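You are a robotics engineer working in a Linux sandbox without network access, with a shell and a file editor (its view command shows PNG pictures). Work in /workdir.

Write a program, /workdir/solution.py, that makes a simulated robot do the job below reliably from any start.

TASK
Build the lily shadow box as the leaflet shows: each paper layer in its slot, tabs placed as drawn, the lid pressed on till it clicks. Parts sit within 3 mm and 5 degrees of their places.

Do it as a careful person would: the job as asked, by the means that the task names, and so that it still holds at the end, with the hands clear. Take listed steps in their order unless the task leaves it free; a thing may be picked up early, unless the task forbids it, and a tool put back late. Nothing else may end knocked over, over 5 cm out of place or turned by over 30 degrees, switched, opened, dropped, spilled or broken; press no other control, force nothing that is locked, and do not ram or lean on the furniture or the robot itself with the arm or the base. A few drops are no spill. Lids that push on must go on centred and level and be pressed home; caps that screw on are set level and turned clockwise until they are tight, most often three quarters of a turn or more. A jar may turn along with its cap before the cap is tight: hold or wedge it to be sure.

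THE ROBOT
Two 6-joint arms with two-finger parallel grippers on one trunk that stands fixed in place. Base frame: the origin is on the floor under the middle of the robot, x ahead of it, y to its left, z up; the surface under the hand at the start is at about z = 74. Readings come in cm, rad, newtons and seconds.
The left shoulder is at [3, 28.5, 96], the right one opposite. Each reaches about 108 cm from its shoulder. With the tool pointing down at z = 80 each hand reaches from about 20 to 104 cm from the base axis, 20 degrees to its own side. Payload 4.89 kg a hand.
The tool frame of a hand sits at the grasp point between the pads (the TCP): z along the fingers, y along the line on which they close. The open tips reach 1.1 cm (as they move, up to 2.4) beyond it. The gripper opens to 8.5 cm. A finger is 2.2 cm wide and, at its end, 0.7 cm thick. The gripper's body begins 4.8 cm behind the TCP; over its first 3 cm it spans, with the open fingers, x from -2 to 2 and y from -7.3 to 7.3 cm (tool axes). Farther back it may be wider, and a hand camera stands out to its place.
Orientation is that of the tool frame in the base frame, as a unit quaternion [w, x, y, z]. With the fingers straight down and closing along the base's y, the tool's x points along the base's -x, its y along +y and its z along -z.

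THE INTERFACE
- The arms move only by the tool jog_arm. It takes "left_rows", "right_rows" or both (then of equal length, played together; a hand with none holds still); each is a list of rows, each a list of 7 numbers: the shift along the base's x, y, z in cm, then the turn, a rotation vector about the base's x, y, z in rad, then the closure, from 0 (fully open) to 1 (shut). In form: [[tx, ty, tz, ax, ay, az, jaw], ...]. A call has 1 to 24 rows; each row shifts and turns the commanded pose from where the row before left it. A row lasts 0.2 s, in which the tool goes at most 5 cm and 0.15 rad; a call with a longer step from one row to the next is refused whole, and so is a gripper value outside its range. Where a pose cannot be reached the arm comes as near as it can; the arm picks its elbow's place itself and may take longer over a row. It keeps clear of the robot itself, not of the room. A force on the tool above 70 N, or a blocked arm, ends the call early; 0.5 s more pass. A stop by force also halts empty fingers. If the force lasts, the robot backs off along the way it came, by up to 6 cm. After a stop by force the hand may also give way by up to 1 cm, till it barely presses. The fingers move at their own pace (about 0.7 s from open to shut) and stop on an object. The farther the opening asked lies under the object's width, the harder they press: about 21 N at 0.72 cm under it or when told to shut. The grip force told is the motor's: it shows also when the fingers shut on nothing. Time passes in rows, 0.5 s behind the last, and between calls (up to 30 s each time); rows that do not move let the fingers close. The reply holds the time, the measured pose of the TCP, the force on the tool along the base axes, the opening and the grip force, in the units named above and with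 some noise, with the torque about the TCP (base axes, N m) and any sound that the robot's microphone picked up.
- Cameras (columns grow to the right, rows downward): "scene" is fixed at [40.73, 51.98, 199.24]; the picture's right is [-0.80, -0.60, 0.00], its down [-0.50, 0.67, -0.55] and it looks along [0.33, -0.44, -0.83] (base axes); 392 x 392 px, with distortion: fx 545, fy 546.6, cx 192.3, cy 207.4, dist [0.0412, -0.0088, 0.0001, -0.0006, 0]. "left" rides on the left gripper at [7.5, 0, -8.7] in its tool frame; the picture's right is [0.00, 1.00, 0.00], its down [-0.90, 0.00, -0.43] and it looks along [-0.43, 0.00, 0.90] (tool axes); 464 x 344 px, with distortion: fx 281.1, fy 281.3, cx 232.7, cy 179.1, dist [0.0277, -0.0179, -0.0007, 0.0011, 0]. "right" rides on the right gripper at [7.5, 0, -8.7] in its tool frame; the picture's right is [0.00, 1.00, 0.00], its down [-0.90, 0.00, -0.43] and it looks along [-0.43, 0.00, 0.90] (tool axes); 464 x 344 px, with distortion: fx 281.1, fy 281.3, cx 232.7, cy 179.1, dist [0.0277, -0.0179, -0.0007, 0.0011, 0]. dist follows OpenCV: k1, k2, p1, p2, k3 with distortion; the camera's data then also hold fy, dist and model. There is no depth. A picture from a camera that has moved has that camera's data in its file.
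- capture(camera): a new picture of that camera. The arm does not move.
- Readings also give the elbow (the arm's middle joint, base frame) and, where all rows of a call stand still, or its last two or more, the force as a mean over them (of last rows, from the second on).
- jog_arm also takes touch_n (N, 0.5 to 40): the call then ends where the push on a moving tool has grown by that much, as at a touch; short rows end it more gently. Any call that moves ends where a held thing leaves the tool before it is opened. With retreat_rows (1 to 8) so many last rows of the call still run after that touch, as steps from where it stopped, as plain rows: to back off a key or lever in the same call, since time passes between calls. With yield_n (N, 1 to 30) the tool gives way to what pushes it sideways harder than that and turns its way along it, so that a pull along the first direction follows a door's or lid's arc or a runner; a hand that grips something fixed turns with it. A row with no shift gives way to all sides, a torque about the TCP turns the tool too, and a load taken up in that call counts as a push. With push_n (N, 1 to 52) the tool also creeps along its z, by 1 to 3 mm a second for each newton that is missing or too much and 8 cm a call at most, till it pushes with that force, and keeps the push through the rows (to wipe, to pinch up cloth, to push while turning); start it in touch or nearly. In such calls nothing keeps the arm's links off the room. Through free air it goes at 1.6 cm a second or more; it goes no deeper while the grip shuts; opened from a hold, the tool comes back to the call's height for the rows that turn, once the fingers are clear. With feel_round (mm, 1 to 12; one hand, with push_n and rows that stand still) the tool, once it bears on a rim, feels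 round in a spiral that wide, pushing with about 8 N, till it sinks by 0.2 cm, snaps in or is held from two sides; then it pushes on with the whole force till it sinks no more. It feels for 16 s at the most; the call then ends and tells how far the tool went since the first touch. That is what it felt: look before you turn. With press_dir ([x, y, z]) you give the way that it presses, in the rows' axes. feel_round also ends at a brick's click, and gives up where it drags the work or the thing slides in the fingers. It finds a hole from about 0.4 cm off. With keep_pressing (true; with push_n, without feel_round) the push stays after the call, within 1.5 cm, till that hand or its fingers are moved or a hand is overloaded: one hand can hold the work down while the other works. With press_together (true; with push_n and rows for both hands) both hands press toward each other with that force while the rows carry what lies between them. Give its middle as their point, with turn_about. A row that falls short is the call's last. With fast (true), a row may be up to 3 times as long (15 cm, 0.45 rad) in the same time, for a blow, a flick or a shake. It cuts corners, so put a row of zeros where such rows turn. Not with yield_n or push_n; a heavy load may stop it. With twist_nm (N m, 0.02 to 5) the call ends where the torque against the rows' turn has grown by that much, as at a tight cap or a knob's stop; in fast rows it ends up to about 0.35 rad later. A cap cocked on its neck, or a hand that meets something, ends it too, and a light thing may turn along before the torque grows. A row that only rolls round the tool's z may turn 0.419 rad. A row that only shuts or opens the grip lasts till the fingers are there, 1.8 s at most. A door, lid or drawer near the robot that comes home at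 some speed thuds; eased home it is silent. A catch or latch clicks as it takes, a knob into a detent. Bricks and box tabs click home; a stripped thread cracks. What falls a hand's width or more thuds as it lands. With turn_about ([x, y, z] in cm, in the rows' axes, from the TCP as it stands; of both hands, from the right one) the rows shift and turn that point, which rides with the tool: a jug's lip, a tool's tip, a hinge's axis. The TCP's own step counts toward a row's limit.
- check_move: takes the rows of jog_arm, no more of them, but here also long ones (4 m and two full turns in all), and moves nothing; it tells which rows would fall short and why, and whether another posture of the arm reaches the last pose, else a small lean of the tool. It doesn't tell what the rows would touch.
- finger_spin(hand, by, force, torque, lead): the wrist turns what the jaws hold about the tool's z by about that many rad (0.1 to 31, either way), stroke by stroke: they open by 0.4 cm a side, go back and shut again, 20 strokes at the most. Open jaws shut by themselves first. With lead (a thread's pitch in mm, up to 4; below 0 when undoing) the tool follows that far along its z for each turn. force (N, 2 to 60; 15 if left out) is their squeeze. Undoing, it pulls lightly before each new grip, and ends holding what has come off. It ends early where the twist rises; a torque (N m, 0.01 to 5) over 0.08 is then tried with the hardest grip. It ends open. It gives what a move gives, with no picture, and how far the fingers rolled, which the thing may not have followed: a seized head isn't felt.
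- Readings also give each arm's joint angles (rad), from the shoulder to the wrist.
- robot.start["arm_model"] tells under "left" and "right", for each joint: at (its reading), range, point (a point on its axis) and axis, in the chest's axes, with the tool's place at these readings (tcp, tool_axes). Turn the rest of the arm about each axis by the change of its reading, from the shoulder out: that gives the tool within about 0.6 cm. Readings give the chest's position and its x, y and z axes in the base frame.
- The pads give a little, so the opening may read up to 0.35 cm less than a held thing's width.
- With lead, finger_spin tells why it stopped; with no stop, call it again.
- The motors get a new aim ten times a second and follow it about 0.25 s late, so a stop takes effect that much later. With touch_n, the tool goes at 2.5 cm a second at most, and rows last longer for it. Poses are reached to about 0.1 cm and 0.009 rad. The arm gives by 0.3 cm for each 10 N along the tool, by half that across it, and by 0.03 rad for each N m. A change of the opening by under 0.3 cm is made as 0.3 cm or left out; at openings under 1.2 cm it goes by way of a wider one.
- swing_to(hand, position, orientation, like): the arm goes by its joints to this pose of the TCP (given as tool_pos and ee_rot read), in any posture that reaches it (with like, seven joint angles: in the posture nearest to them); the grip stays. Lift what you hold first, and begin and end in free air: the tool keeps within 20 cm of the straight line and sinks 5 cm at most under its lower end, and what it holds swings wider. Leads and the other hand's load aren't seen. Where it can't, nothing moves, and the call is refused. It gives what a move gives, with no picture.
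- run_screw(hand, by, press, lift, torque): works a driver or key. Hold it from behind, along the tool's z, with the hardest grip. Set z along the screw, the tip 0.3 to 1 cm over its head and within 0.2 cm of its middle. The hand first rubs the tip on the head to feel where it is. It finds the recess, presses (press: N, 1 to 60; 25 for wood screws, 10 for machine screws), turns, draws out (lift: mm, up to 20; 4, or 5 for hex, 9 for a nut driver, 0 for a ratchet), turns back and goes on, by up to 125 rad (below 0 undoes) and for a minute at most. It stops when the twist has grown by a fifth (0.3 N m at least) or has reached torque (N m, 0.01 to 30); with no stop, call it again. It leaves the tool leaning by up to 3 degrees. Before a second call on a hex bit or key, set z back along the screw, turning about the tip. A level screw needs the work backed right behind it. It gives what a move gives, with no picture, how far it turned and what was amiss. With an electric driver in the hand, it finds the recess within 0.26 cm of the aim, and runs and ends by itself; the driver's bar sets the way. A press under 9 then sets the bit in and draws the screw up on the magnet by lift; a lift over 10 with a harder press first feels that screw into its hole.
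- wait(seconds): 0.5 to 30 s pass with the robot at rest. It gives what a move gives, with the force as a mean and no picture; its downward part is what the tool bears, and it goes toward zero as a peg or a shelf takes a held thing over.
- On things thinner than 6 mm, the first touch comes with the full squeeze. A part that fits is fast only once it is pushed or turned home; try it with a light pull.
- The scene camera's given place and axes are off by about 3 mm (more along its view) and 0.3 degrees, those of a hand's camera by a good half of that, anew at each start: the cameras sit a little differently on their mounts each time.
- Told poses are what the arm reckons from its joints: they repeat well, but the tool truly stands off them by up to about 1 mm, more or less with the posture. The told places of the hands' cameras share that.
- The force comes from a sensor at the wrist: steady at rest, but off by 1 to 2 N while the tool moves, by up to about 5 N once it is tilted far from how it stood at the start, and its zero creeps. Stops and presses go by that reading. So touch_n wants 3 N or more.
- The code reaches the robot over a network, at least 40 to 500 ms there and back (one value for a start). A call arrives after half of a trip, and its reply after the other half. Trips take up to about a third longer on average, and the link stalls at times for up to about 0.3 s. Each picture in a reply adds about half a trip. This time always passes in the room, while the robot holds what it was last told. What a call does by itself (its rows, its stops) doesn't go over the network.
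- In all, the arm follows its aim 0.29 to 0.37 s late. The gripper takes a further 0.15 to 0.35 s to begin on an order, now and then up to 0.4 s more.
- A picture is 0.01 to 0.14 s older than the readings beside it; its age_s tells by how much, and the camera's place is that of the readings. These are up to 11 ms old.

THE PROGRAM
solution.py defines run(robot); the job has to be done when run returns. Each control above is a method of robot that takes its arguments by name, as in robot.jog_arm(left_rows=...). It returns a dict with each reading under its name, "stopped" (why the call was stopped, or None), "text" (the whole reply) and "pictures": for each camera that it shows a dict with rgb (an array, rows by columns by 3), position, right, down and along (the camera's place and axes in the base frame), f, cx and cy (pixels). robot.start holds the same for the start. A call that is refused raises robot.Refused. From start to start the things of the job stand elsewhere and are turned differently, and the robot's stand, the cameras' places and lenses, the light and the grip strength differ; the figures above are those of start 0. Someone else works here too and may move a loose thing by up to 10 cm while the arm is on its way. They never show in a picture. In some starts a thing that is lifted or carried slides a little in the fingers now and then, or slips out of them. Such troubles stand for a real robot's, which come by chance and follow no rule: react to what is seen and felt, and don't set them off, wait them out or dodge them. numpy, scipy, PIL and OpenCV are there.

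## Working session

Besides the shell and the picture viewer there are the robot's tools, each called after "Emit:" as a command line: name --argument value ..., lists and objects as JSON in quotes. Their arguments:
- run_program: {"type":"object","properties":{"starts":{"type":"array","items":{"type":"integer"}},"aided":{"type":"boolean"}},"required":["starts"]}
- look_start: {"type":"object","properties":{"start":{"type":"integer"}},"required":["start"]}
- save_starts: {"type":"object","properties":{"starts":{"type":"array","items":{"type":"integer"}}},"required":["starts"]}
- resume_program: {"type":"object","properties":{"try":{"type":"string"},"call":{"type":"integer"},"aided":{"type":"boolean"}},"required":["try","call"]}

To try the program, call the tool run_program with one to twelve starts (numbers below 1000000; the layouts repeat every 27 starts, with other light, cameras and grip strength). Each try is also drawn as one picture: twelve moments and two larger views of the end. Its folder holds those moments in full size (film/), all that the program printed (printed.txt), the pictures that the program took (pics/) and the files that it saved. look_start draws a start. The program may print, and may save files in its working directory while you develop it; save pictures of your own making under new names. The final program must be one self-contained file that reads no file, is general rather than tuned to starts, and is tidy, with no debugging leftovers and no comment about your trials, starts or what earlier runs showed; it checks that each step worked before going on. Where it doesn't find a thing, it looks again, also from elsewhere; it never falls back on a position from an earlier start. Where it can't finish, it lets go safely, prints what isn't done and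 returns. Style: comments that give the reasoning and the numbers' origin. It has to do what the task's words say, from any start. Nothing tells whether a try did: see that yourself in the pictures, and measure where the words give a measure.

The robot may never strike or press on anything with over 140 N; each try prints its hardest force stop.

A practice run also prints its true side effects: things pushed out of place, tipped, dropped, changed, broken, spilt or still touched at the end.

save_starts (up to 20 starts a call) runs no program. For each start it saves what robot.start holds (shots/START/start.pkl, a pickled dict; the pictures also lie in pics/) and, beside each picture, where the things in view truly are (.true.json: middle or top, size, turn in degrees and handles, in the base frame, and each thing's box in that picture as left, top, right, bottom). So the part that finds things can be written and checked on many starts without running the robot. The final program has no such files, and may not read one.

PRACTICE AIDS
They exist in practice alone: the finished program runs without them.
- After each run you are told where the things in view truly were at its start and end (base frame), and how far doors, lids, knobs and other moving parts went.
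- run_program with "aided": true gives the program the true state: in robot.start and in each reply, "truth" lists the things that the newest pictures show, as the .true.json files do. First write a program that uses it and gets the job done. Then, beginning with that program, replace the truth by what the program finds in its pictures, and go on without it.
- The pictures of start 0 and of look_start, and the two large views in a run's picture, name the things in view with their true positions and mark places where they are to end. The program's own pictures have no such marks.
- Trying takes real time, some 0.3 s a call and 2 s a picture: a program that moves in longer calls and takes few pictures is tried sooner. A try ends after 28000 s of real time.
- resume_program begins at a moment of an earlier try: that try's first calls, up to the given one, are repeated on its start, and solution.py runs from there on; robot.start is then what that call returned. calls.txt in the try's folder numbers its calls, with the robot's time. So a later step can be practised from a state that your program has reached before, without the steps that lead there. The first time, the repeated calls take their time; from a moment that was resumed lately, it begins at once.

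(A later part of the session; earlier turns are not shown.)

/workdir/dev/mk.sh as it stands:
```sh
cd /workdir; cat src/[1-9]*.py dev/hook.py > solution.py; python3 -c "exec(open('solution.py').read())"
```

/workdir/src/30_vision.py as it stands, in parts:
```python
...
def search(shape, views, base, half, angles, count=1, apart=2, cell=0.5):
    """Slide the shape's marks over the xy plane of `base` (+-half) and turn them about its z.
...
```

```bash
cd /workdir; cat > dev/slipstat.py <<'E'
import glob,re,numpy as np
ev=[];boxes=[]
for f in sorted(glob.glob('runs/0[123]*/log.txt')):
    if '037_' in f: continue
    L=open(f).read().split('\n'); front=None
    for i,l in enumerate(L):
        m=re.search(r'table \(np.float64\(([\d.]+)',l)
        if m: front=float(m[1])
        m=re.search(r'LOST (\w+).*\[(.*)\]',l)
        if m and front and m[1]!='lid':
            p=np.array(m[2].split(),float); land=None
            for k in L[i+1:i+900]:
                if 'LOST' in k or 'pick ' in k or 'took' in k: break
                n=re.search(r'fallen \w+.*? sup [\d.]+ \[(.*?)\] ERR \[(.*?)\]',k)
                if n: land=np.array(n[1].split(),float)-np.array(n[2].split(),float)
            if land is not None: ev.append((f.split('/')[1],m[1],p[0]-front,p[1],p[2],land[0]-front,land[1],land[2]))
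    last=[l for l in L if 'find shadow box [' in l]
    if last and front: boxes.append(float(re.search(r'\[\s*([\d.]+)',last[-1])[1])-front)
print(len(ev)); print('box-front',np.percentile(boxes,[0,10,50,90,100]))
for e in sorted(ev,key=lambda e:e[2]):
    if e[2]<19 and e[4]>92: print('%s %-6s slip x-front %5.1f y %5.1f z %5.1f -> %5.1f %5.1f %5.1f'%e)
d=np.array([e[5]-e[2] for e in ev if e[4]>97]); print(np.percentile(d,[0,2,5,10,25,50,75,90,100]),len(d))
E
python dev/slipstat.py
```

```text
287
box-front [ 2.82   8.879 13.85  14.925 34.68 ]
019_start0 red    slip x-front   4.8 y   3.1 z 100.7 ->   6.1   7.4   0.2
033_start17 red    slip x-front   6.2 y  21.1 z 104.8 -> -26.6 -28.2   0.2
027_start25 cream  slip x-front   6.3 y   7.4 z 105.5 ->   6.6   4.8  90.2
033_start0 red    slip x-front   6.3 y   2.8 z 103.1 ->   2.7   6.3  81.7
027_start25 cream  slip x-front   6.6 y   9.5 z 104.7 ->   6.5   3.9  81.8
027_start5 cream  slip x-front   6.7 y   1.2 z 105.8 ->   9.5   1.5  87.7
021_start12 red    slip x-front   6.9 y  22.4 z 105.4 ->   9.8  27.0  76.4
033_start26 red    slip x-front   6.9 y  20.6 z 100.8 ->   7.2  24.8  82.3
021_start26 red    slip x-front   6.9 y  20.7 z 104.6 ->   7.6  24.7  82.3
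030_start15 red    slip x-front   7.0 y  10.7 z 100.8 ->   6.2  14.7  82.3
020_start13 red    slip x-front   7.1 y  30.2 z 104.1 ->   9.2  33.7  82.3
020_start12 red    slip x-front   7.4 y  22.6 z 105.8 ->   8.4  26.0  81.6
030_start1 red    slip x-front   7.5 y  26.6 z 104.7 ->   8.9  12.3  74.2
027_start13 cream  slip x-front   7.7 y   0.2 z 107.4 ->   2.2  11.1  74.2
019_start4 cream  slip x-front   7.9 y -25.0 z 105.2 ->  10.9 -19.6  81.6
020_start13 red    slip x-front   8.0 y  30.8 z 102.7 ->   9.1  33.5  82.3
020_start14 red    slip x-front   8.2 y  22.9 z  93.0 ->   8.4  26.9  82.3
027_start6 cream  slip x-front   8.5 y -14.6 z 105.1 ->   9.9 -24.2  77.3
030_start15 cream  slip x-front   8.5 y -26.6 z 100.9 ->   9.3 -22.3  82.3
018_start9 cream  slip x-front   8.8 y   3.4 z 105.2 ->   3.6  -6.1  74.2
027_start23 cream  slip x-front   9.3 y -13.9 z 105.4 ->   9.3 -18.9  81.4
026_start6 cream  slip x-front   9.3 y  -6.6 z 105.3 ->  22.5 -16.5  76.3
022_start6 cream  slip x-front   9.4 y  -6.6 z 105.1 ->  22.5 -16.3  76.3
020_start17 pink   slip x-front   9.5 y  -2.6 z 102.4 ->   9.3   2.8  90.0
027_start0 cream  slip x-front   9.5 y  -8.9 z 107.8 ->   9.4 -11.4  89.9
026_start4 cream  slip x-front   9.5 y  -9.7 z 105.3 ->  13.3 -10.3  80.8
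021_start22 cream  slip x-front   9.7 y   9.6 z 105.3 ->   9.7   6.2  89.8
019_start12 cream  slip x-front   9.7 y -25.8 z 104.6 ->   1.2 -23.3  74.4
020_start16 cream  slip x-front   9.8 y   0.1 z 105.4 ->  10.6  -1.8  89.8
026_start11 cream  slip x-front   9.9 y   0.7 z 107.6 ->  15.2  -4.5  87.9
026_start9 cream  slip x-front  10.0 y   1.0 z 105.1 ->   5.7  -7.7  74.7
026_start23 cream  slip x-front  10.1 y -11.4 z 105.3 ->  10.2  -2.2  89.7
019_start9 cream  slip x-front  10.3 y  -9.3 z 104.7 ->   3.2  -6.0  74.2
035_start152 blue   slip x-front  10.3 y  23.0 z 105.4 ->   8.5  26.5  79.7
030_start1 cream  slip x-front  10.5 y -33.0 z 100.8 ->   9.3 -28.9  82.3
026_start18 cream  slip x-front  10.5 y -16.1 z 104.9 ->   5.7 -14.9  74.2
022_start18 cream  slip x-front  10.5 y -15.0 z 105.0 ->  15.4 -16.9  75.8
022_start11 cream  slip x-front  10.5 y -18.8 z 105.0 ->   5.8 -40.1  76.5
030_start18 cream  slip x-front  10.5 y -10.2 z 105.1 ->  14.0 -11.6  80.8
027_start16 cream  slip x-front  10.5 y  -6.6 z 105.2 ->   9.2 -16.4  74.2
027_start6 cream  slip x-front  10.5 y   3.4 z 105.7 ->  10.7  -0.8  90.1
027_start20 cream  slip x-front  10.6 y   4.5 z 105.5 ->  10.7  -1.0  90.1
027_start20 cream  slip x-front  10.8 y   3.7 z 105.4 ->  10.8  -1.0  89.9
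026_start18 cream  slip x-front  10.8 y   5.4 z 105.6 ->  10.5   0.3  89.7
027_start13 cream  slip x-front  10.8 y   3.6 z 107.8 ->  10.3   1.9  89.4
026_start6 cream  slip x-front  10.9 y   3.7 z 105.5 ->  10.9   0.4  90.1
026_start4 cream  slip x-front  11.0 y   2.9 z 105.0 ->   2.7  -5.6  74.2
020_start17 blue   slip x-front  11.1 y  28.1 z  93.0 ->  11.4  28.9  81.6
027_start5 cream  slip x-front  11.1 y   0.6 z 106.4 ->  10.8   1.2  87.8
033_start17 blue   slip x-front  11.1 y  27.8 z  93.3 ->  11.4  28.9  81.6
026_start23 cream  slip x-front  11.1 y  -3.3 z 107.4 ->  13.0  -2.0  89.2
027_start5 cream  slip x-front  11.3 y  -4.5 z 105.2 ->  18.7 -15.0  77.4
018_start5 cream  slip x-front  11.4 y -38.2 z  98.1 ->  11.7 -34.6  82.3
033_start4 black  slip x-front  11.4 y -21.8 z 103.0 ->  12.3 -26.6  82.3
027_start0 cream  slip x-front  11.5 y -16.0 z 105.3 ->  11.2 -11.8  90.0
027_start13 cream  slip x-front  11.6 y   6.1 z 105.4 ->  11.0   1.1  90.1
027_start25 cream  slip x-front  11.7 y  -3.2 z 105.1 ->  23.1  -7.8  82.3
033_start0 blue   slip x-front  12.0 y   6.0 z 103.1 ->  12.1   7.0  81.6
019_start0 blue   slip x-front  12.0 y   6.4 z 100.7 ->  12.0   7.1  81.6
020_start17 blue   slip x-front  12.0 y  27.8 z  96.2 ->  11.4  28.8  81.6
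018_start10 cream  slip x-front  12.1 y  -2.2 z 105.2 ->   1.5  -4.8  74.2
026_start4 cream  slip x-front  12.1 y   5.7 z 106.5 ->  12.9   1.6  90.2
027_start5 cream  slip x-front  12.2 y   4.8 z 105.3 ->  13.1   1.2  89.3
030_start18 red    slip x-front  12.2 y  13.8 z 105.4 ->  16.4  21.2  77.8
030_start3 teal   slip x-front  12.3 y  -7.0 z  96.2 ->  -9.7  -5.4   0.2
027_start0 cream  slip x-front  12.3 y -27.6 z 105.0 ->  12.7 -23.8  80.8
027_start16 cream  slip x-front  12.3 y   3.1 z 105.0 ->  13.2  -1.8  89.4
027_start16 cream  slip x-front  12.5 y  -1.3 z 104.5 ->  12.1  -5.6  87.0
033_start3 cream  slip x-front  12.5 y -29.5 z 103.1 ->  12.9 -25.6  82.3
019_start9 red    slip x-front  12.5 y  23.3 z  95.4 ->  12.9  27.2  82.2
027_start20 cream  slip x-front  12.5 y  -1.8 z 107.8 ->  12.6  -0.7  90.1
026_start11 cream  slip x-front  12.6 y -13.5 z 105.2 ->  12.7  -4.3  89.7
019_start15 black  slip x-front  12.8 y -10.7 z 105.8 ->  11.8 -23.3  81.4
033_start0 cream  slip x-front  13.1 y -39.0 z  98.2 ->  14.3 -35.0  82.3
033_start17 teal   slip x-front  13.2 y  10.4 z 105.4 ->  23.2  19.3  75.8
022_start7 cream  slip x-front  13.3 y -11.0 z 103.4 ->  17.6 -11.5  80.8
030_start24 pink   slip x-front  13.3 y -14.0 z 108.0 ->  18.5 -11.3  81.6
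020_start14 green  slip x-front  13.3 y   9.3 z 105.4 ->  17.7   8.3  82.1
019_start13 blue   slip x-front  13.5 y  29.9 z 104.4 ->  13.9  30.5  81.6
027_start0 cream  slip x-front  13.5 y -25.9 z 104.0 ->  13.3 -21.8  80.8
020_start13 cream  slip x-front  13.5 y -25.8 z 104.6 ->   5.8 -20.0  74.2
021_start12 blue   slip x-front  13.5 y  23.1 z 100.8 ->  14.0  24.2  81.6
030_start1 blue   slip x-front  13.5 y  27.7 z 103.1 ->  14.4  28.5  81.6
022_start7 cream  slip x-front  13.5 y -11.1 z 103.3 ->  16.0 -16.8  75.5
020_start12 blue   slip x-front  13.7 y  23.4 z 100.7 ->  13.8  24.3  81.6
027_start6 cream  slip x-front  13.8 y   5.0 z 106.3 ->  16.4   4.8  86.9
018_start6 red    slip x-front  13.9 y   6.2 z 105.3 ->  22.6   7.1  79.3
020_start14 blue   slip x-front  13.9 y  25.9 z 100.6 ->  14.2  26.7  81.6
030_start1 black  slip x-front  13.9 y -23.1 z  93.2 ->  15.0 -27.7  81.6
019_start10 red    slip x-front  14.0 y  19.4 z 100.6 ->  14.2  23.4  82.3
027_start23 cream  slip x-front  14.0 y  -3.4 z 106.4 ->  16.1  -8.8  80.0
022_start7 cream  slip x-front  14.0 y -11.1 z 105.1 ->  17.3 -11.4  80.8
026_start23 cream  slip x-front  14.0 y  -2.9 z 105.9 ->  20.6  -4.3  74.2
021_start21 red    slip x-front  14.1 y  28.4 z 100.8 ->  15.1  32.5  82.3
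020_start20 cream  slip x-front  14.3 y -11.8 z 103.5 ->  11.4 -17.7  74.2
018_start1 green  slip x-front  14.3 y  11.4 z 105.3 ->   7.0  17.6  75.5
027_start23 cream  slip x-front  14.5 y  -1.9 z 104.6 ->  24.0  -3.4  74.2
018_start6 black  slip x-front  14.7 y -21.4 z 104.8 ->  19.2 -16.0  77.4
022_start3 cream  slip x-front  14.7 y -18.3 z 105.0 ->  15.0 -15.2  81.4
026_start9 cream  slip x-front  14.8 y   8.0 z 107.1 ->  15.8   8.5  87.0
022_start7 cream  slip x-front  14.8 y   0.0 z 104.4 ->  17.8  -3.5  86.9
027_start13 cream  slip x-front  14.9 y   6.5 z 104.8 ->  16.5   1.9  89.2
027_start20 cream  slip x-front  15.0 y -15.5 z 105.0 ->  17.0 -14.1  74.2
021_start20 red    slip x-front  15.0 y  17.7 z 104.7 ->  14.7  21.6  81.6
021_start24 cream  slip x-front  15.2 y  -3.4 z 105.1 ->  20.2  -5.0  80.7
026_start9 cream  slip x-front  15.2 y   0.1 z 104.2 ->  22.9  -3.1  80.4
026_start11 cream  slip x-front  15.2 y  -7.9 z 105.3 ->  16.0  -3.1  90.0
026_start1 cream  slip x-front  15.3 y -11.8 z 105.3 ->  15.1 -16.6  81.2
022_start1 cream  slip x-front  15.4 y -11.7 z 105.4 ->   9.7 -16.7  75.5
030_start18 blue   slip x-front  15.4 y  20.5 z  95.6 ->  15.2  21.5  81.6
030_start24 red    slip x-front  15.5 y  27.9 z  98.2 ->  15.7  32.2  82.3
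027_start23 cream  slip x-front  15.5 y  -6.6 z 104.3 ->  21.0   5.6  74.2
021_start19 red    slip x-front  15.6 y  19.4 z 104.7 ->  15.1  23.7  82.3
026_start18 cream  slip x-front  15.7 y  -0.1 z 107.0 ->  16.1   1.2  89.1
030_start3 cream  slip x-front  15.7 y -12.5 z 105.1 ->  15.8 -16.4  81.2
035_start152 green  slip x-front  15.9 y  25.1 z 105.3 ->  24.2  28.8  76.3
026_start9 cream  slip x-front  16.0 y   7.4 z 107.3 ->  25.6   6.9  74.2
026_start6 cream  slip x-front  16.2 y  -1.1 z 107.5 ->  15.8   0.2  89.5
020_start16 red    slip x-front  16.2 y  15.6 z  98.0 ->  14.2  18.8  82.5
026_start2 cream  slip x-front  16.5 y  -1.8 z 107.6 ->  16.3  -0.1  89.8
026_start18 cream  slip x-front  16.5 y  -1.0 z 107.2 ->  15.7   1.0  89.6
022_start8 cream  slip x-front  16.5 y  -3.5 z 105.3 ->  16.5   2.2  90.1
026_start6 cream  slip x-front  16.5 y   6.2 z 104.2 ->  18.1  -0.5  89.1
022_start6 cream  slip x-front  16.6 y  -2.8 z 104.6 ->  10.3  -3.1  74.2
022_start8 cream  slip x-front  16.6 y   2.3 z 108.2 ->  16.6   1.8  90.1
027_start6 cream  slip x-front  16.7 y   6.3 z 103.9 ->  16.7   0.0  89.5
018_start9 cream  slip x-front  16.7 y  -1.6 z 105.1 ->  34.7   8.8  74.6
030_start3 blue   slip x-front  16.7 y  24.9 z  98.9 ->  16.8  25.5  81.6
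022_start8 cream  slip x-front  16.7 y  -1.5 z 107.0 ->  16.7   2.4  89.9
019_start4 pink   slip x-front  16.9 y -22.1 z 102.2 ->  17.8 -25.4  82.3
022_start8 cream  slip x-front  16.9 y  -2.0 z 105.4 ->  17.0   2.9  90.1
020_start17 green  slip x-front  16.9 y  30.4 z  93.1 ->  17.2  29.2  81.6
026_start2 cream  slip x-front  17.0 y  -3.9 z 105.3 ->  17.0   0.8  89.9
022_start6 cream  slip x-front  17.0 y  -2.5 z 107.3 ->   7.8  -3.5  74.2
021_start12 green  slip x-front  17.1 y  18.9 z 105.3 ->  10.0  19.0  76.0
026_start2 cream  slip x-front  17.1 y   2.6 z 107.7 ->  18.7  -0.2  87.7
021_start26 black  slip x-front  17.1 y -14.1 z 100.8 ->  15.2 -18.4  82.3
033_start22 cream  slip x-front  17.1 y -19.0 z 103.2 ->  18.1 -14.9  82.3
019_start13 teal   slip x-front  17.2 y   8.9 z 105.8 ->  19.1  16.2  75.7
021_start22 cream  slip x-front  17.2 y -19.0 z  93.3 ->  18.2 -15.1  81.6
030_start3 blue   slip x-front  17.2 y  24.3 z 103.0 ->  17.0  25.5  81.6
022_start2 cream  slip x-front  17.2 y  -3.8 z 105.4 ->  30.1   3.7  74.2
019_start15 green  slip x-front  17.3 y  18.5 z  98.0 ->  17.5  17.2  81.6
022_start3 cream  slip x-front  17.4 y  -4.2 z 105.4 ->  17.4   0.7  90.1
019_start4 pink   slip x-front  17.4 y -21.1 z  98.0 ->  18.0 -25.6  82.3
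033_start17 cream  slip x-front  17.5 y -22.4 z  98.2 ->  17.6 -18.1  82.3
026_start4 cream  slip x-front  17.5 y  -4.2 z 103.2 ->  34.3  -9.7  74.2
019_start14 cream  slip x-front  17.6 y -28.0 z 102.9 ->  15.7 -24.8  82.3
033_start2 pink   slip x-front  17.6 y -12.4 z 105.3 ->  17.4 -15.0  81.7
022_start3 cream  slip x-front  17.6 y  -8.2 z 106.3 ->  32.6  -0.3  74.2
033_start2 red    slip x-front  17.6 y  27.6 z 100.8 ->  16.1  31.6  82.3
026_start2 cream  slip x-front  17.8 y  -1.1 z 107.2 ->  25.1   0.5  74.2
021_start19 cream  slip x-front  18.0 y -25.6 z  98.2 ->  18.2 -21.4  82.3
033_start22 blue   slip x-front  18.0 y  20.1 z 105.3 ->  18.4  16.9  80.1
020_start19 cream  slip x-front  18.2 y -25.3 z 104.5 ->  10.4 -22.5  74.6
022_start2 cream  slip x-front  18.2 y   0.1 z 104.8 ->  24.9  10.9  74.2
026_start11 cream  slip x-front  18.3 y  -1.5 z 106.6 ->  16.0  -3.1  89.9
022_start6 cream  slip x-front  18.3 y   2.8 z 105.5 ->  18.6  -0.8  89.8
030_start15 green  slip x-front  18.4 y  -1.2 z 105.3 ->  27.9   7.2  75.4
018_start8 blue   slip x-front  18.4 y  24.7 z 105.3 ->  17.1  25.7  77.9
022_start2 cream  slip x-front  18.6 y   1.5 z 104.5 ->  37.5 -18.1  74.2
036_start1001 pink   slip x-front  18.7 y -18.2 z 104.6 ->  18.4 -22.8  81.6
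026_start1 cream  slip x-front  18.8 y   2.6 z 104.6 ->  31.2  -8.8  74.2
021_start25 cream  slip x-front  18.9 y -16.7 z 104.6 ->  15.7 -28.0  81.0
022_start3 cream  slip x-front  18.9 y  -5.1 z 106.7 ->  26.3  -6.1  74.2
[-32.8     -8.3956  -6.995   -3.568   -0.805    0.14     1.97     6.65
  22.03  ] 223
```

Emit:
run_program --starts '[159,160,161,162,163,164,165,166,167,168,169,170]'

```text
start 159: the program ran to its end; ended at 988 s after 432 calls; force stops 0; side effects: none; picture: runs/038_start159/film.png
truly, at the start (base frame, cm): shadow box middle [87.8, 11.4, 80.4], turned 51.0 degrees; black paper layer middle [87.0, -16.9, 81.6], turned -90.0 degrees; green paper layer middle [90.4, 32.4, 81.6], turned -90.0 degrees; yellow paper layer middle [99.0, -17.0, 81.6], turned -90.0 degrees; red paper layer middle [78.8, 32.4, 81.6], turned -90.0 degrees; pink paper layer middle [93.0, -16.9, 81.6], turned -90.0 degrees; teal paper layer middle [96.4, 32.4, 81.6], turned -90.0 degrees; blue paper layer middle [84.8, 32.4, 81.6], turned -90.0 degrees; cream paper layer middle [81.0, -16.8, 81.6], turned -90.0 degrees; shadow box lid middle [70.0, -4.7, 76.9], turned -86.0 degrees
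truly, at the end (base frame, cm): shadow box middle [72.3, 4.0, 80.4], turned 90.0 degrees; shadow box lid middle [72.3, 4.0, 88.9], turned -90.0 degrees

start 160: the program ran to its end; ended at 1111 s after 487 calls; force stops 0; side effects: none; picture: runs/038_start160/film.png
truly, at the start (base frame, cm): shadow box middle [89.5, 6.1, 80.4], turned 149.0 degrees; black paper layer middle [89.9, -15.1, 81.6], turned -93.0 degrees; green paper layer middle [89.1, 34.0, 81.6], turned -75.0 degrees; yellow paper layer middle [101.9, -15.7, 81.6], turned -93.0 degrees; red paper layer middle [77.9, 31.0, 81.6], turned -75.0 degrees; pink paper layer middle [95.9, -15.4, 81.6], turned -93.0 degrees; teal paper layer middle [94.9, 35.5, 81.6], turned -75.0 degrees; blue paper layer middle [83.7, 32.5, 81.6], turned -75.0 degrees; cream paper layer middle [83.9, -14.8, 81.6], turned -93.0 degrees; shadow box lid middle [73.3, 5.0, 76.9], turned 91.0 degrees; slotted rack middle [86.4, 33.2, 75.1], turned -75.0 degrees
truly, at the end (base frame, cm): shadow box middle [72.3, 3.8, 80.4], turned 90.0 degrees; shadow box lid middle [72.3, 3.8, 88.9], turned -90.0 degrees

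start 161: the program ran to its end; ended at 903 s after 475 calls; force stops 0; side effects: none; picture: runs/038_start161/film.png
truly, at the start (base frame, cm): shadow box middle [92.3, 5.3, 80.4], turned -30.0 degrees; black paper layer middle [74.0, -18.4, 81.6], turned -113.0 degrees; green paper layer middle [77.4, 24.0, 81.6], turned -93.0 degrees; yellow paper layer middle [85.0, -23.1, 81.6], turned -113.0 degrees; red paper layer middle [65.9, 24.6, 81.6], turned -93.0 degrees; pink paper layer middle [79.5, -20.8, 81.6], turned -113.0 degrees; teal paper layer middle [83.4, 23.6, 81.6], turned -93.0 degrees; blue paper layer middle [71.9, 24.3, 81.6], turned -93.0 degrees; cream paper layer middle [68.4, -16.1, 81.6], turned -113.0 degrees; shadow box lid middle [72.4, 6.8, 76.9], turned -170.0 degrees; slotted rack middle [74.7, 24.1, 75.1], turned -93.0 degrees; slotted rack middle [76.5, -19.5, 75.1], turned -113.0 degrees
truly, at the end (base frame, cm): shadow box middle [72.8, 3.8, 80.4], turned 90.0 degrees; shadow box lid middle [72.8, 3.8, 88.9], turned 90.0 degrees

start 162: the program ran to its end; ended at 665 s after 364 calls; force stops 0; side effects: none; picture: runs/038_start162/film.png
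truly, at the start (base frame, cm): shadow box middle [85.3, -9.5, 80.4], turned -177.0 degrees; black paper layer middle [79.2, -37.0, 81.6], turned -106.0 degrees; green paper layer middle [76.6, 7.6, 81.6], turned -85.0 degrees; yellow paper layer middle [90.7, -40.4, 81.6], turned -106.0 degrees; red paper layer middle [65.0, 6.5, 81.6], turned -85.0 degrees; pink paper layer middle [84.9, -38.7, 81.6], turned -106.0 degrees; teal paper layer middle [82.5, 8.1, 81.6], turned -85.0 degrees; blue paper layer middle [71.0, 7.1, 81.6], turned -85.0 degrees; cream paper layer middle [73.4, -35.3, 81.6], turned -106.0 degrees; shadow box lid middle [68.2, -13.0, 76.9], turned -69.0 degrees; slotted rack middle [81.8, -37.7, 75.1], turned -106.0 degrees; slotted rack middle [73.8, 7.3, 75.1], turned -85.0 degrees
truly, at the end (base frame, cm): shadow box middle [66.8, -11.9, 80.4], turned -90.0 degrees; black paper layer middle [63.6, -11.9, 81.8], turned -90.0 degrees; green paper layer middle [64.6, -12.0, 81.8], turned -90.0 degrees; yellow paper layer middle [65.5, -11.9, 81.8], turned -90.0 degrees; red paper layer middle [66.3, -11.9, 81.8], turned -90.0 degrees; pink paper layer middle [67.3, -11.9, 81.8], turned -90.0 degrees; teal paper layer middle [68.1, -11.9, 81.8], turned -90.0 degrees; blue paper layer middle [69.0, -11.9, 81.8], turned -90.0 degrees; shadow box lid middle [66.8, -11.9, 88.9], turned 90.0 degrees

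start 163: the program ran to its end; ended at 776 s after 369 calls; force stops 0; side effects: none; picture: runs/038_start163/film.png
truly, at the start (base frame, cm): shadow box middle [89.9, -4.8, 80.4], turned -112.0 degrees; black paper layer middle [73.9, -27.5, 81.6], turned -74.0 degrees; green paper layer middle [77.7, 25.9, 81.6], turned -118.0 degrees; yellow paper layer middle [85.4, -24.2, 81.6], turned -74.0 degrees; red paper layer middle [67.5, 31.3, 81.6], turned -118.0 degrees; pink paper layer middle [79.6, -25.9, 81.6], turned -74.0 degrees; teal paper layer middle [83.0, 23.1, 81.6], turned -118.0 degrees; blue paper layer middle [72.8, 28.5, 81.6], turned -118.0 degrees; cream paper layer middle [68.1, -29.2, 81.6], turned -74.0 degrees; shadow box lid middle [67.8, 4.2, 76.9], turned 115.0 degrees; slotted rack middle [75.3, 27.2, 75.1], turned -118.0 degrees; slotted rack middle [76.5, -26.7, 75.1], turned -74.0 degrees
truly, at the end (base frame, cm): shadow box middle [72.3, 1.8, 80.4], turned -91.0 degrees; black paper layer middle [69.1, 1.8, 81.8], turned -91.0 degrees; green paper layer middle [70.1, 1.9, 81.8], turned -91.0 degrees; shadow box lid middle [72.3, 1.8, 88.9], turned 89.0 degrees; slotted rack middle [75.3, 27.2, 75.1], turned -118.0 degrees

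start 164: the program ran to its end; ended at 745 s after 394 calls; force stops 0; side effects: none; picture: runs/038_start164/film.png
truly, at the start (base frame, cm): shadow box middle [86.7, 1.5, 80.4], turned -95.0 degrees; black paper layer middle [71.4, -21.9, 81.6], turned -98.0 degrees; green paper layer middle [86.2, 35.3, 81.6], turned -71.0 degrees; yellow paper layer middle [83.3, -23.5, 81.6], turned -98.0 degrees; red paper layer middle [75.3, 31.5, 81.6], turned -71.0 degrees; pink paper layer middle [77.3, -22.7, 81.6], turned -98.0 degrees; teal paper layer middle [91.9, 37.3, 81.6], turned -71.0 degrees; blue paper layer middle [81.0, 33.5, 81.6], turned -71.0 degrees; cream paper layer middle [65.4, -21.1, 81.6], turned -98.0 degrees; shadow box lid middle [70.3, 5.8, 76.9], turned -61.0 degrees; slotted rack middle [74.1, -22.3, 75.1], turned -98.0 degrees; slotted rack middle [83.6, 34.4, 75.1], turned -71.0 degrees
truly, at the end (base frame, cm): shadow box middle [72.4, 1.8, 80.4], turned -90.0 degrees; black paper layer middle [69.2, 1.9, 81.8], turned -90.0 degrees; shadow box lid middle [72.4, 1.8, 88.9], turned -90.0 degrees

start 165: the program ran to its end; ended at 675 s after 361 calls; force stops 0; side effects: none; picture: runs/038_start165/film.png
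truly, at the start (base frame, cm): shadow box middle [91.9, -7.2, 80.4], turned -143.0 degrees; black paper layer middle [77.6, -26.2, 81.6], turned -96.0 degrees; green paper layer middle [81.4, 26.0, 81.6], turned -85.0 degrees; yellow paper layer middle [89.5, -27.4, 81.6], turned -96.0 degrees; red paper layer middle [69.9, 25.0, 81.6], turned -85.0 degrees; pink paper layer middle [83.6, -26.8, 81.6], turned -96.0 degrees; teal paper layer middle [87.4, 26.5, 81.6], turned -85.0 degrees; blue paper layer middle [75.9, 25.5, 81.6], turned -85.0 degrees; cream paper layer middle [71.6, -25.6, 81.6], turned -96.0 degrees; shadow box lid middle [83.7, 8.8, 76.9], turned -171.0 degrees; slotted rack middle [78.6, 25.8, 75.1], turned -85.0 degrees
truly, at the end (base frame, cm): shadow box middle [72.8, 0.0, 80.4], turned -90.0 degrees; black paper layer middle [69.6, 0.1, 81.8], turned -90.0 degrees; green paper layer middle [70.6, 0.1, 81.8], turned -91.0 degrees; yellow paper layer middle [71.4, 0.0, 81.8], turned -90.0 degrees; shadow box lid middle [72.8, 0.0, 88.9], turned 90.0 degrees

start 166: the program ran to its end; ended at 784 s after 369 calls; force stops 0; side effects: none; picture: runs/038_start166/film.png
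truly, at the start (base frame, cm): shadow box middle [88.8, 2.2, 80.4], turned 97.0 degrees; black paper layer middle [71.0, -26.3, 81.6], turned -80.0 degrees; green paper layer middle [86.2, 26.4, 81.6], turned -95.0 degrees; yellow paper layer middle [82.8, -24.1, 81.6], turned -80.0 degrees; red paper layer middle [74.7, 27.3, 81.6], turned -95.0 degrees; pink paper layer middle [76.9, -25.2, 81.6], turned -80.0 degrees; teal paper layer middle [92.2, 25.9, 81.6], turned -95.0 degrees; blue paper layer middle [80.6, 26.8, 81.6], turned -95.0 degrees; cream paper layer middle [65.1, -27.3, 81.6], turned -80.0 degrees; shadow box lid middle [73.1, -4.0, 76.9], turned 81.0 degrees; slotted rack middle [73.7, -25.8, 75.1], turned -80.0 degrees; slotted rack middle [83.4, 26.6, 75.1], turned -95.0 degrees
truly, at the end (base frame, cm): shadow box middle [73.8, 2.1, 80.4], turned 90.0 degrees; shadow box lid middle [73.8, 2.1, 88.9], turned 90.0 degrees; slotted rack middle [73.7, -25.8, 75.1], turned -80.0 degrees

start 167: the program ran to its end; ended at 810 s after 399 calls; force stops 0; side effects: none; picture: runs/038_start167/film.png
truly, at the start (base frame, cm): shadow box middle [88.6, -4.5, 80.4], turned 84.0 degrees; black paper layer middle [76.0, -35.0, 81.6], turned -94.0 degrees; green paper layer middle [90.6, 17.9, 81.6], turned -111.0 degrees; yellow paper layer middle [88.0, -35.8, 81.6], turned -94.0 degrees; red paper layer middle [79.8, 22.1, 81.6], turned -111.0 degrees; pink paper layer middle [82.0, -35.4, 81.6], turned -94.0 degrees; teal paper layer middle [96.2, 15.7, 81.6], turned -111.0 degrees; blue paper layer middle [85.4, 19.9, 81.6], turned -111.0 degrees; cream paper layer middle [70.0, -34.6, 81.6], turned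 -94.0 degrees; shadow box lid middle [71.6, -15.6, 76.9], turned -96.0 degrees; slotted rack middle [78.8, -35.2, 75.1], turned -94.0 degrees; slotted rack middle [88.0, 18.9, 75.1], turned -111.0 degrees
truly, at the end (base frame, cm): shadow box middle [73.1, 2.1, 80.4], turned 90.0 degrees; shadow box lid middle [73.1, 2.1, 88.9], turned -90.0 degrees; slotted rack middle [78.8, -35.2, 75.1], turned -94.0 degrees

start 168: the program ran to its end; ended at 692 s after 380 calls; force stops 0; side effects: none; picture: runs/038_start168/film.png
truly, at the start (base frame, cm): shadow box middle [77.3, -3.2, 80.4], turned 84.0 degrees; black paper layer middle [71.1, -37.8, 81.6], turned -101.0 degrees; green paper layer middle [84.7, 17.9, 81.6], turned -109.0 degrees; yellow paper layer middle [82.8, -40.0, 81.6], turned -101.0 degrees; red paper layer middle [73.8, 21.6, 81.6], turned -109.0 degrees; pink paper layer middle [76.9, -38.9, 81.6], turned -101.0 degrees; teal paper layer middle [90.4, 15.9, 81.6], turned -109.0 degrees; blue paper layer middle [79.5, 19.7, 81.6], turned -109.0 degrees; cream paper layer middle [65.2, -36.6, 81.6], turned -101.0 degrees; shadow box lid middle [69.6, -18.9, 76.9], turned -6.0 degrees; slotted rack middle [73.8, -38.3, 75.1], turned -101.0 degrees
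truly, at the end (base frame, cm): shadow box middle [72.7, 0.0, 80.4], turned 90.0 degrees; shadow box lid middle [72.7, 0.0, 88.9], turned -90.0 degrees; slotted rack middle [73.8, -38.3, 75.1], turned -101.0 degrees

start 169: the program ran to its end; ended at 881 s after 408 calls; force stops 0; side effects: none; picture: runs/038_start169/film.png
truly, at the start (base frame, cm): shadow box middle [88.2, -5.6, 80.4], turned 113.0 degrees; black paper layer middle [80.5, -28.0, 81.6], turned -73.0 degrees; green paper layer middle [89.6, 26.6, 81.6], turned -116.0 degrees; yellow paper layer middle [92.0, -24.5, 81.6], turned -73.0 degrees; red paper layer middle [79.3, 31.7, 81.6], turned -116.0 degrees; pink paper layer middle [86.2, -26.2, 81.6], turned -73.0 degrees; teal paper layer middle [95.0, 24.0, 81.6], turned -116.0 degrees; blue paper layer middle [84.6, 29.1, 81.6], turned -116.0 degrees; cream paper layer middle [74.8, -29.8, 81.6], turned -73.0 degrees; shadow box lid middle [69.8, 1.0, 76.9], turned -147.0 degrees; slotted rack middle [83.2, -27.2, 75.1], turned -73.0 degrees; slotted rack middle [87.1, 27.9, 75.1], turned -116.0 degrees
truly, at the end (base frame, cm): shadow box middle [73.2, 2.0, 80.4], turned 90.0 degrees; shadow box lid middle [73.2, 2.0, 88.9], turned 90.0 degrees

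start 170: the program ran to its end; ended at 729 s after 357 calls; force stops 0; side effects: none; picture: runs/038_start170/film.png
truly, at the start (base frame, cm): shadow box middle [85.1, 15.0, 80.4], turned -129.0 degrees; black paper layer middle [76.6, -19.6, 81.6], turned -101.0 degrees; green paper layer middle [83.8, 37.1, 81.6], turned -100.0 degrees; yellow paper layer middle [88.4, -21.8, 81.6], turned -101.0 degrees; red paper layer middle [72.4, 39.0, 81.6], turned -100.0 degrees; pink paper layer middle [82.5, -20.7, 81.6], turned -101.0 degrees; teal paper layer middle [89.7, 36.1, 81.6], turned -100.0 degrees; blue paper layer middle [78.3, 38.0, 81.6], turned -100.0 degrees; cream paper layer middle [70.7, -18.5, 81.6], turned -101.0 degrees; shadow box lid middle [67.1, 16.6, 76.9], turned -108.0 degrees; slotted rack middle [81.1, 37.5, 75.1], turned -100.0 degrees
truly, at the end (base frame, cm): shadow box middle [72.4, 2.0, 80.4], turned -90.0 degrees; black paper layer middle [69.2, 2.1, 81.8], turned -90.0 degrees; green paper layer middle [70.1, 2.0, 81.8], turned -90.0 degrees; shadow box lid middle [72.4, 2.0, 88.9], turned 90.0 degrees
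```

```bash
cd /workdir; cat dev/check.py; cat runs/038_*/printed.txt | head; ls runs/038_start159 runs/038_start159/pics | head -20
```

```text
# check.py out run:x,y,yaw ... : last views of the open box with the leaflet's tab places drawn in
exec(open('/workdir/dev/rp.py').read())
from PIL import Image
ims=[]
for a in sys.argv[2:]:
    run,p,*pick=a.split(':'); x,y,yaw=map(float,p.split(',')); B=pose((x,y,74),np.radians(yaw)*Z)
    files=sorted(glob.glob('/workdir/runs/%s/pics/*_[lr]*.json'%run),key=lambda f:int(os.path.basename(f).split('_')[0]))
    files=[f for f in files if not f.endswith('true.json')]
    cams={'left':Camera(),'right':Camera()}; V=[]
    for f in files[:10]+files[-75:]:
        d=json.load(open(f)); d['rgb']=np.array(Image.open(f[:-4]+'png').convert('RGB'))
        V.append((os.path.basename(f)[:-5],View(d,cams[f.split('_')[-1][:-5]],[]),d['rgb']))
    def score(v):
        s=[]
        for n in TABS:
            uv,ok=v.project(apply(B@in_box(n),[(TABS[n]+dx,-0.3,0) for dx in (-.5,0,.5)]))
            s.append(sample(v.feature(n),uv[None]).mean()*ok.all())
        return np.array(s)
    S=[score(v) for _,v,_ in V[10:]]
    best=max(range(len(S)),key=lambda k:(np.sort(S[k])[1]>0.5 and V[10+k][1].T[2,2]<-0.8,k))
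    if pick: best=[n for n,_,_ in V[10:]].index(pick[0])
    name,v,rgb=V[10+best]
    box=Body(box_shape(),B); v.mount=Guess(np.eye(4),MOUNT); L=[Body(LAYERS[n],B@in_box(n)) for n in TABS]; fit([v],[box],L)
    # rectified onto the level of the tabs' tops: window at the bottom
    k=22; g=np.stack(np.meshgrid(np.arange(-8,8,1/k),np.arange(5,-5,-1/k)),-1); P=apply(B,np.concatenate([g,np.full(g.shape[:2]+(1,),14.6)],-1))
    im=np.ascontiguousarray(sample(rgb,v.project(P)[0])[...,::-1])
    for n in TABS:
        c=in_box(n)[1,3]; cv2.rectangle(im,(int((TABS[n]-1.2+8)*k),int((5-c-.2)*k)),(int((TABS[n]+1.2+8)*k),int((5-c+.2)*k)),(255,0,255),1)
    cv2.putText(im,run[4:]+' '+name,(2,12),0,0.45,(0,0,255),1); ims.append(im); print(run,name,S[best].round(1),'%.2f'%box.support)
tile(ims,4,sys.argv[1])
runs/038_start159:
calls.txt
film
film.png
pics
printed.txt
solution.py

runs/038_start159/pics:
000_left.json
000_left.png
000_right.json
000_right.png
000_scene.json
000_scene.png
003_left.json
003_left.png
006_left.json
006_left.png
010_right.json
```

```bash
cd /workdir; OMP_NUM_THREADS=1 python dev/check.py view/a.png 038_start159:72.3,4.0,90 038_start160:72.3,3.8,90 038_start161:72.8,3.8,90 038_start162:66.8,-11.9,-90 038_start163:72.3,1.8,-91 038_start164:72.4,1.8,-90 038_start165:72.8,0,-90 038_start166:73.8,2.1,90 038_start167:73.1,2.1,90 038_start168:72.7,0,90 038_start169:73.2,2.0,90 038_start170:72.4,2.0,-90
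```

```text
038_start159 389_right [0.2 0.8 0.8 0.7 0.9 0.5 0.9 0.9] 0.86
038_start160 536_left [0. 0. 0. 0. 0. 0. 0. 0.] 0.00
038_start161 481_left [0.9 0.9 0.9 0.8 0.9 0.7 0.8 0.7] 0.92
038_start162 365_right [0.6 0.9 0.9 0.8 1.  0.9 0.8 0.9] 0.95
038_start163 318_left [0.6 0.9 0.9 1.  1.  1.  0.9 0. ] 0.94
038_start164 391_right [0.5 0.9 0.9 1.  1.  1.  0.9 0.9] 0.94
038_start165 363_right [0.6 0.9 1.  1.  1.  1.  0.9 0.8] 0.96
038_start166 374_right [0.5 0.9 1.  1.  1.  0.9 0.9 0.9] 0.96
038_start167 395_right [0.  0.9 0.9 1.  1.  0.9 0.8 0.9] 0.99
038_start168 368_right [0.9 0.9 0.9 1.  1.  1.  0.9 0.9] 1.00
038_start169 399_right [0.1 0.9 1.  0.6 0.9 1.  0.9 0.9] 1.00
038_start170 362_right [0.6 0.9 0.9 1.  0.9 0.6 0.8 0.9] 0.95
```

View /workdir/view/a.png

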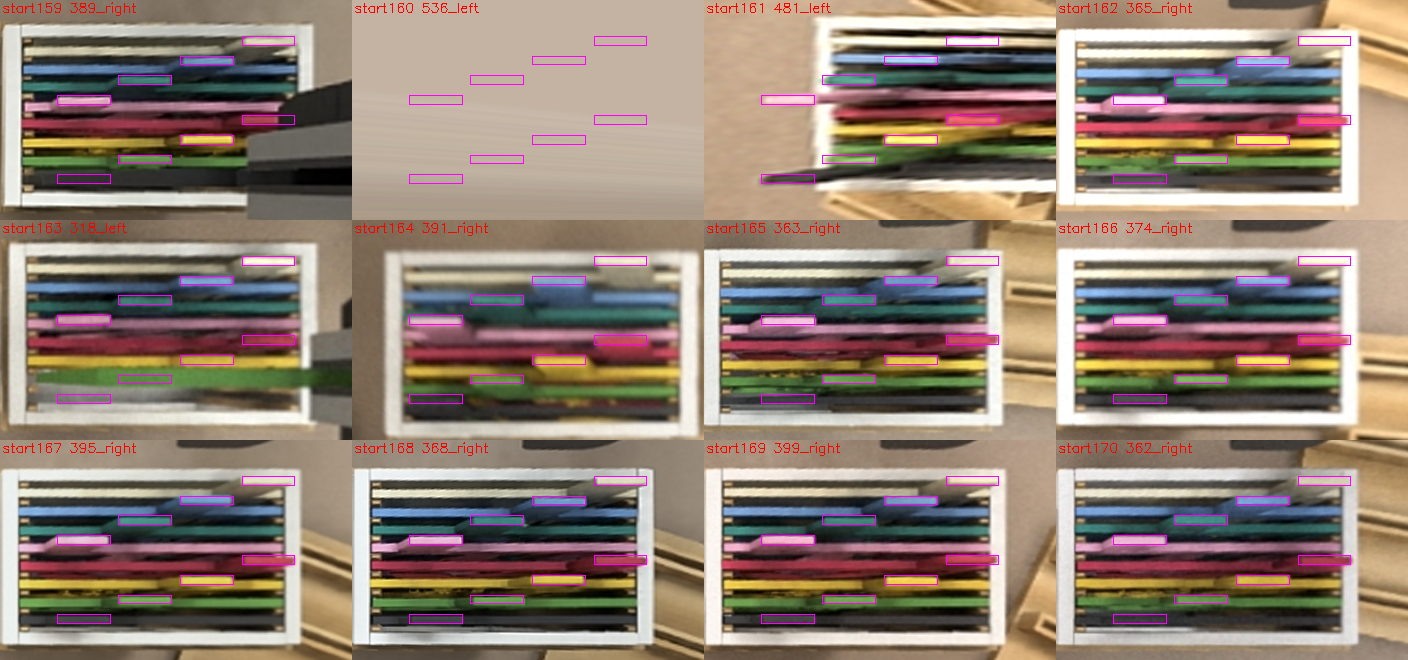

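```bash
cd /workdir; ls runs/038_start160/pics | grep png | tail -60 | tr '\n' ' '; echo; ls runs/038_start163/pics | grep png | tail -40 | tr '\n' ' '; cat dev/pics.py
```

```text
295_right.png 305_right.png 306_left.png 309_right.png 310_left.png 312_right.png 313_left.png 322_left.png 323_right.png 328_left.png 338_left.png 339_right.png 342_left.png 343_right.png 348_left.png 349_right.png 358_left.png 359_right.png 365_right.png 375_right.png 376_left.png 379_right.png 380_left.png 382_right.png 383_left.png 391_left.png 392_right.png 399_left.png 408_left.png 409_right.png 412_left.png 413_right.png 417_left.png 418_right.png 426_left.png 427_right.png 433_right.png 443_right.png 444_left.png 447_right.png 448_left.png 453_right.png 454_left.png 463_left.png 464_right.png 470_right.png 479_right.png 480_left.png 483_right.png 484_left.png 486_right.png 487_left.png 490_right.png 491_left.png 500_left.png 501_right.png 508_right.png 518_right.png 527_left.png 536_left.png 
267_left.png 268_right.png 276_right.png 284_right.png 286_left.png 289_right.png 290_left.png 292_right.png 293_left.png 301_left.png 302_right.png 309_left.png 318_left.png 319_right.png 322_left.png 323_right.png 325_left.png 326_right.png 334_left.png 335_right.png 341_right.png 349_right.png 350_left.png 353_right.png 354_left.png 362_right.png 363_left.png 371_left.png 372_right.png 381_left.png 390_left.png 391_right.png 395_left.png 396_right.png 398_left.png 399_right.png 401_left.png 402_right.png 411_left.png 412_right.png # pics.py out scale cols run:call,call ...
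import sys,pickle,cv2,numpy as np
out,sc,cols=sys.argv[1],float(sys.argv[2]),int(sys.argv[3]); ims=[]
for a in sys.argv[4:]:
    run,calls=a.split(':'); S=pickle.load(open('/workdir/runs/'+run+'/shots.pkl','rb'))
    for c in calls.split(','):
        s=min(S,key=lambda s:abs(s['call']-int(c)))
        i=cv2.resize(np.ascontiguousarray(s['rgb'][...,::-1]),None,fx=sc,fy=sc,interpolation=cv2.INTER_CUBIC if sc>=1 else cv2.INTER_AREA); cv2.putText(i,f"{run} {s['call']} {s['cam']} {s['tag']}",(2,12),0,0.4,(0,0,255),1); ims.append(i)
H,W=ims[0].shape[:2]; o=np.zeros(((len(ims)+cols-1)//cols*H,cols*W,3),np.uint8)
for k,i in enumerate(ims): o[k//cols*H:k//cols*H+H,k%cols*W:k%cols*W+W]=i
cv2.imwrite(out,o)
```

```bash
cd /workdir; OMP_NUM_THREADS=1 python dev/check.py view/a.png 038_start160:72.3,3.8,90:464_right 038_start160:72.3,3.8,90:463_left 038_start163:72.3,1.8,-91:372_right 038_start163:72.3,1.8,-91:371_left
```

```text
038_start160 464_right [0.  0.8 0.9 0.1 1.  0.9 0.9 1. ] 0.98
038_start160 463_left [0.8 1.  1.  1.  1.  0.9 1.  0.9] 0.99
038_start163 372_right [0.5 0.2 0.4 0.3 1.  0.1 0.5 0.6] 0.96
038_start163 371_left [ 0.5  0.7  0.2  1.   0.8  0.8  0.4 -0.1] 0.99
```

View /workdir/view/a.png

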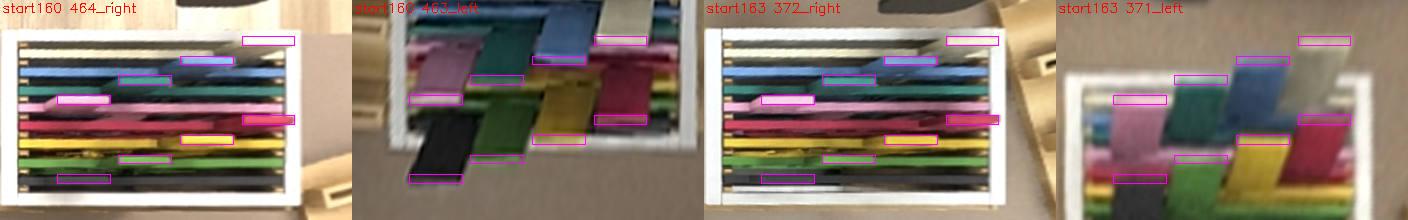

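```bash
cd /workdir; cp solution.py old/final_c.py; sh dev/mk.sh; cat dev/mg.py | head -50
```

```text
# margins of logged runs
import glob,re,sys,os,numpy as np
for d in sorted(sum((glob.glob('/workdir/runs/'+a) for a in sys.argv[1:]),[])):
    if not os.path.exists(d+'/log.txt'): continue
    L=open(d+'/log.txt').read(); f=lambda p:re.findall(p,L)
    home=[(float(v),n) for n,v in f(r'home\? (\w+) (-?[\d.]+) ')]
    sights={}
    for c,n,s in f(r'(\d+)   sight (\w+) \S+ ([\d.]+)'): sights[c]=max(sights.get(c,(0,'')),(float(s),n))
    ent=[(float(a),float(b)) for a,b in f(r'entered \[\s*\S+\s+(\S+)\s+(\S+?)\s*\]')]
    err=[np.abs(np.array(x.split(),float)).max() for x in f(r'home\? \w+ \S+ ERR \[(.*?)\]')]
    lost=['%s@%s'%(n,'/'.join('%.0f'%float(v) for v in p.split())) for n,p in f(r'LOST (\w+) \[(.*?)\]')]
    print(os.path.basename(d)[4:],'home',min(home,default=''),'err %.2f'%max(err,default=0),'sight',min(sights.values(),default=''),'enter',len(ent),'lid',f(r'home\? lid (.*)'),'vote',min((abs(round(float(v))) for v in f(r'vote (\S+)')),default=''),
      'fail',len(f('FAILED')),'rake',len(f('raked')),'ho',len(f('hand over')),'felt',len(f('go: ')),'stop',len(f('stopped: (?!.*left the tool)')),'press',len(f('lid touch')),lost)
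    P=open(d+'/printed.txt').read().strip()
    if P: print('   ',P[-300:])
```

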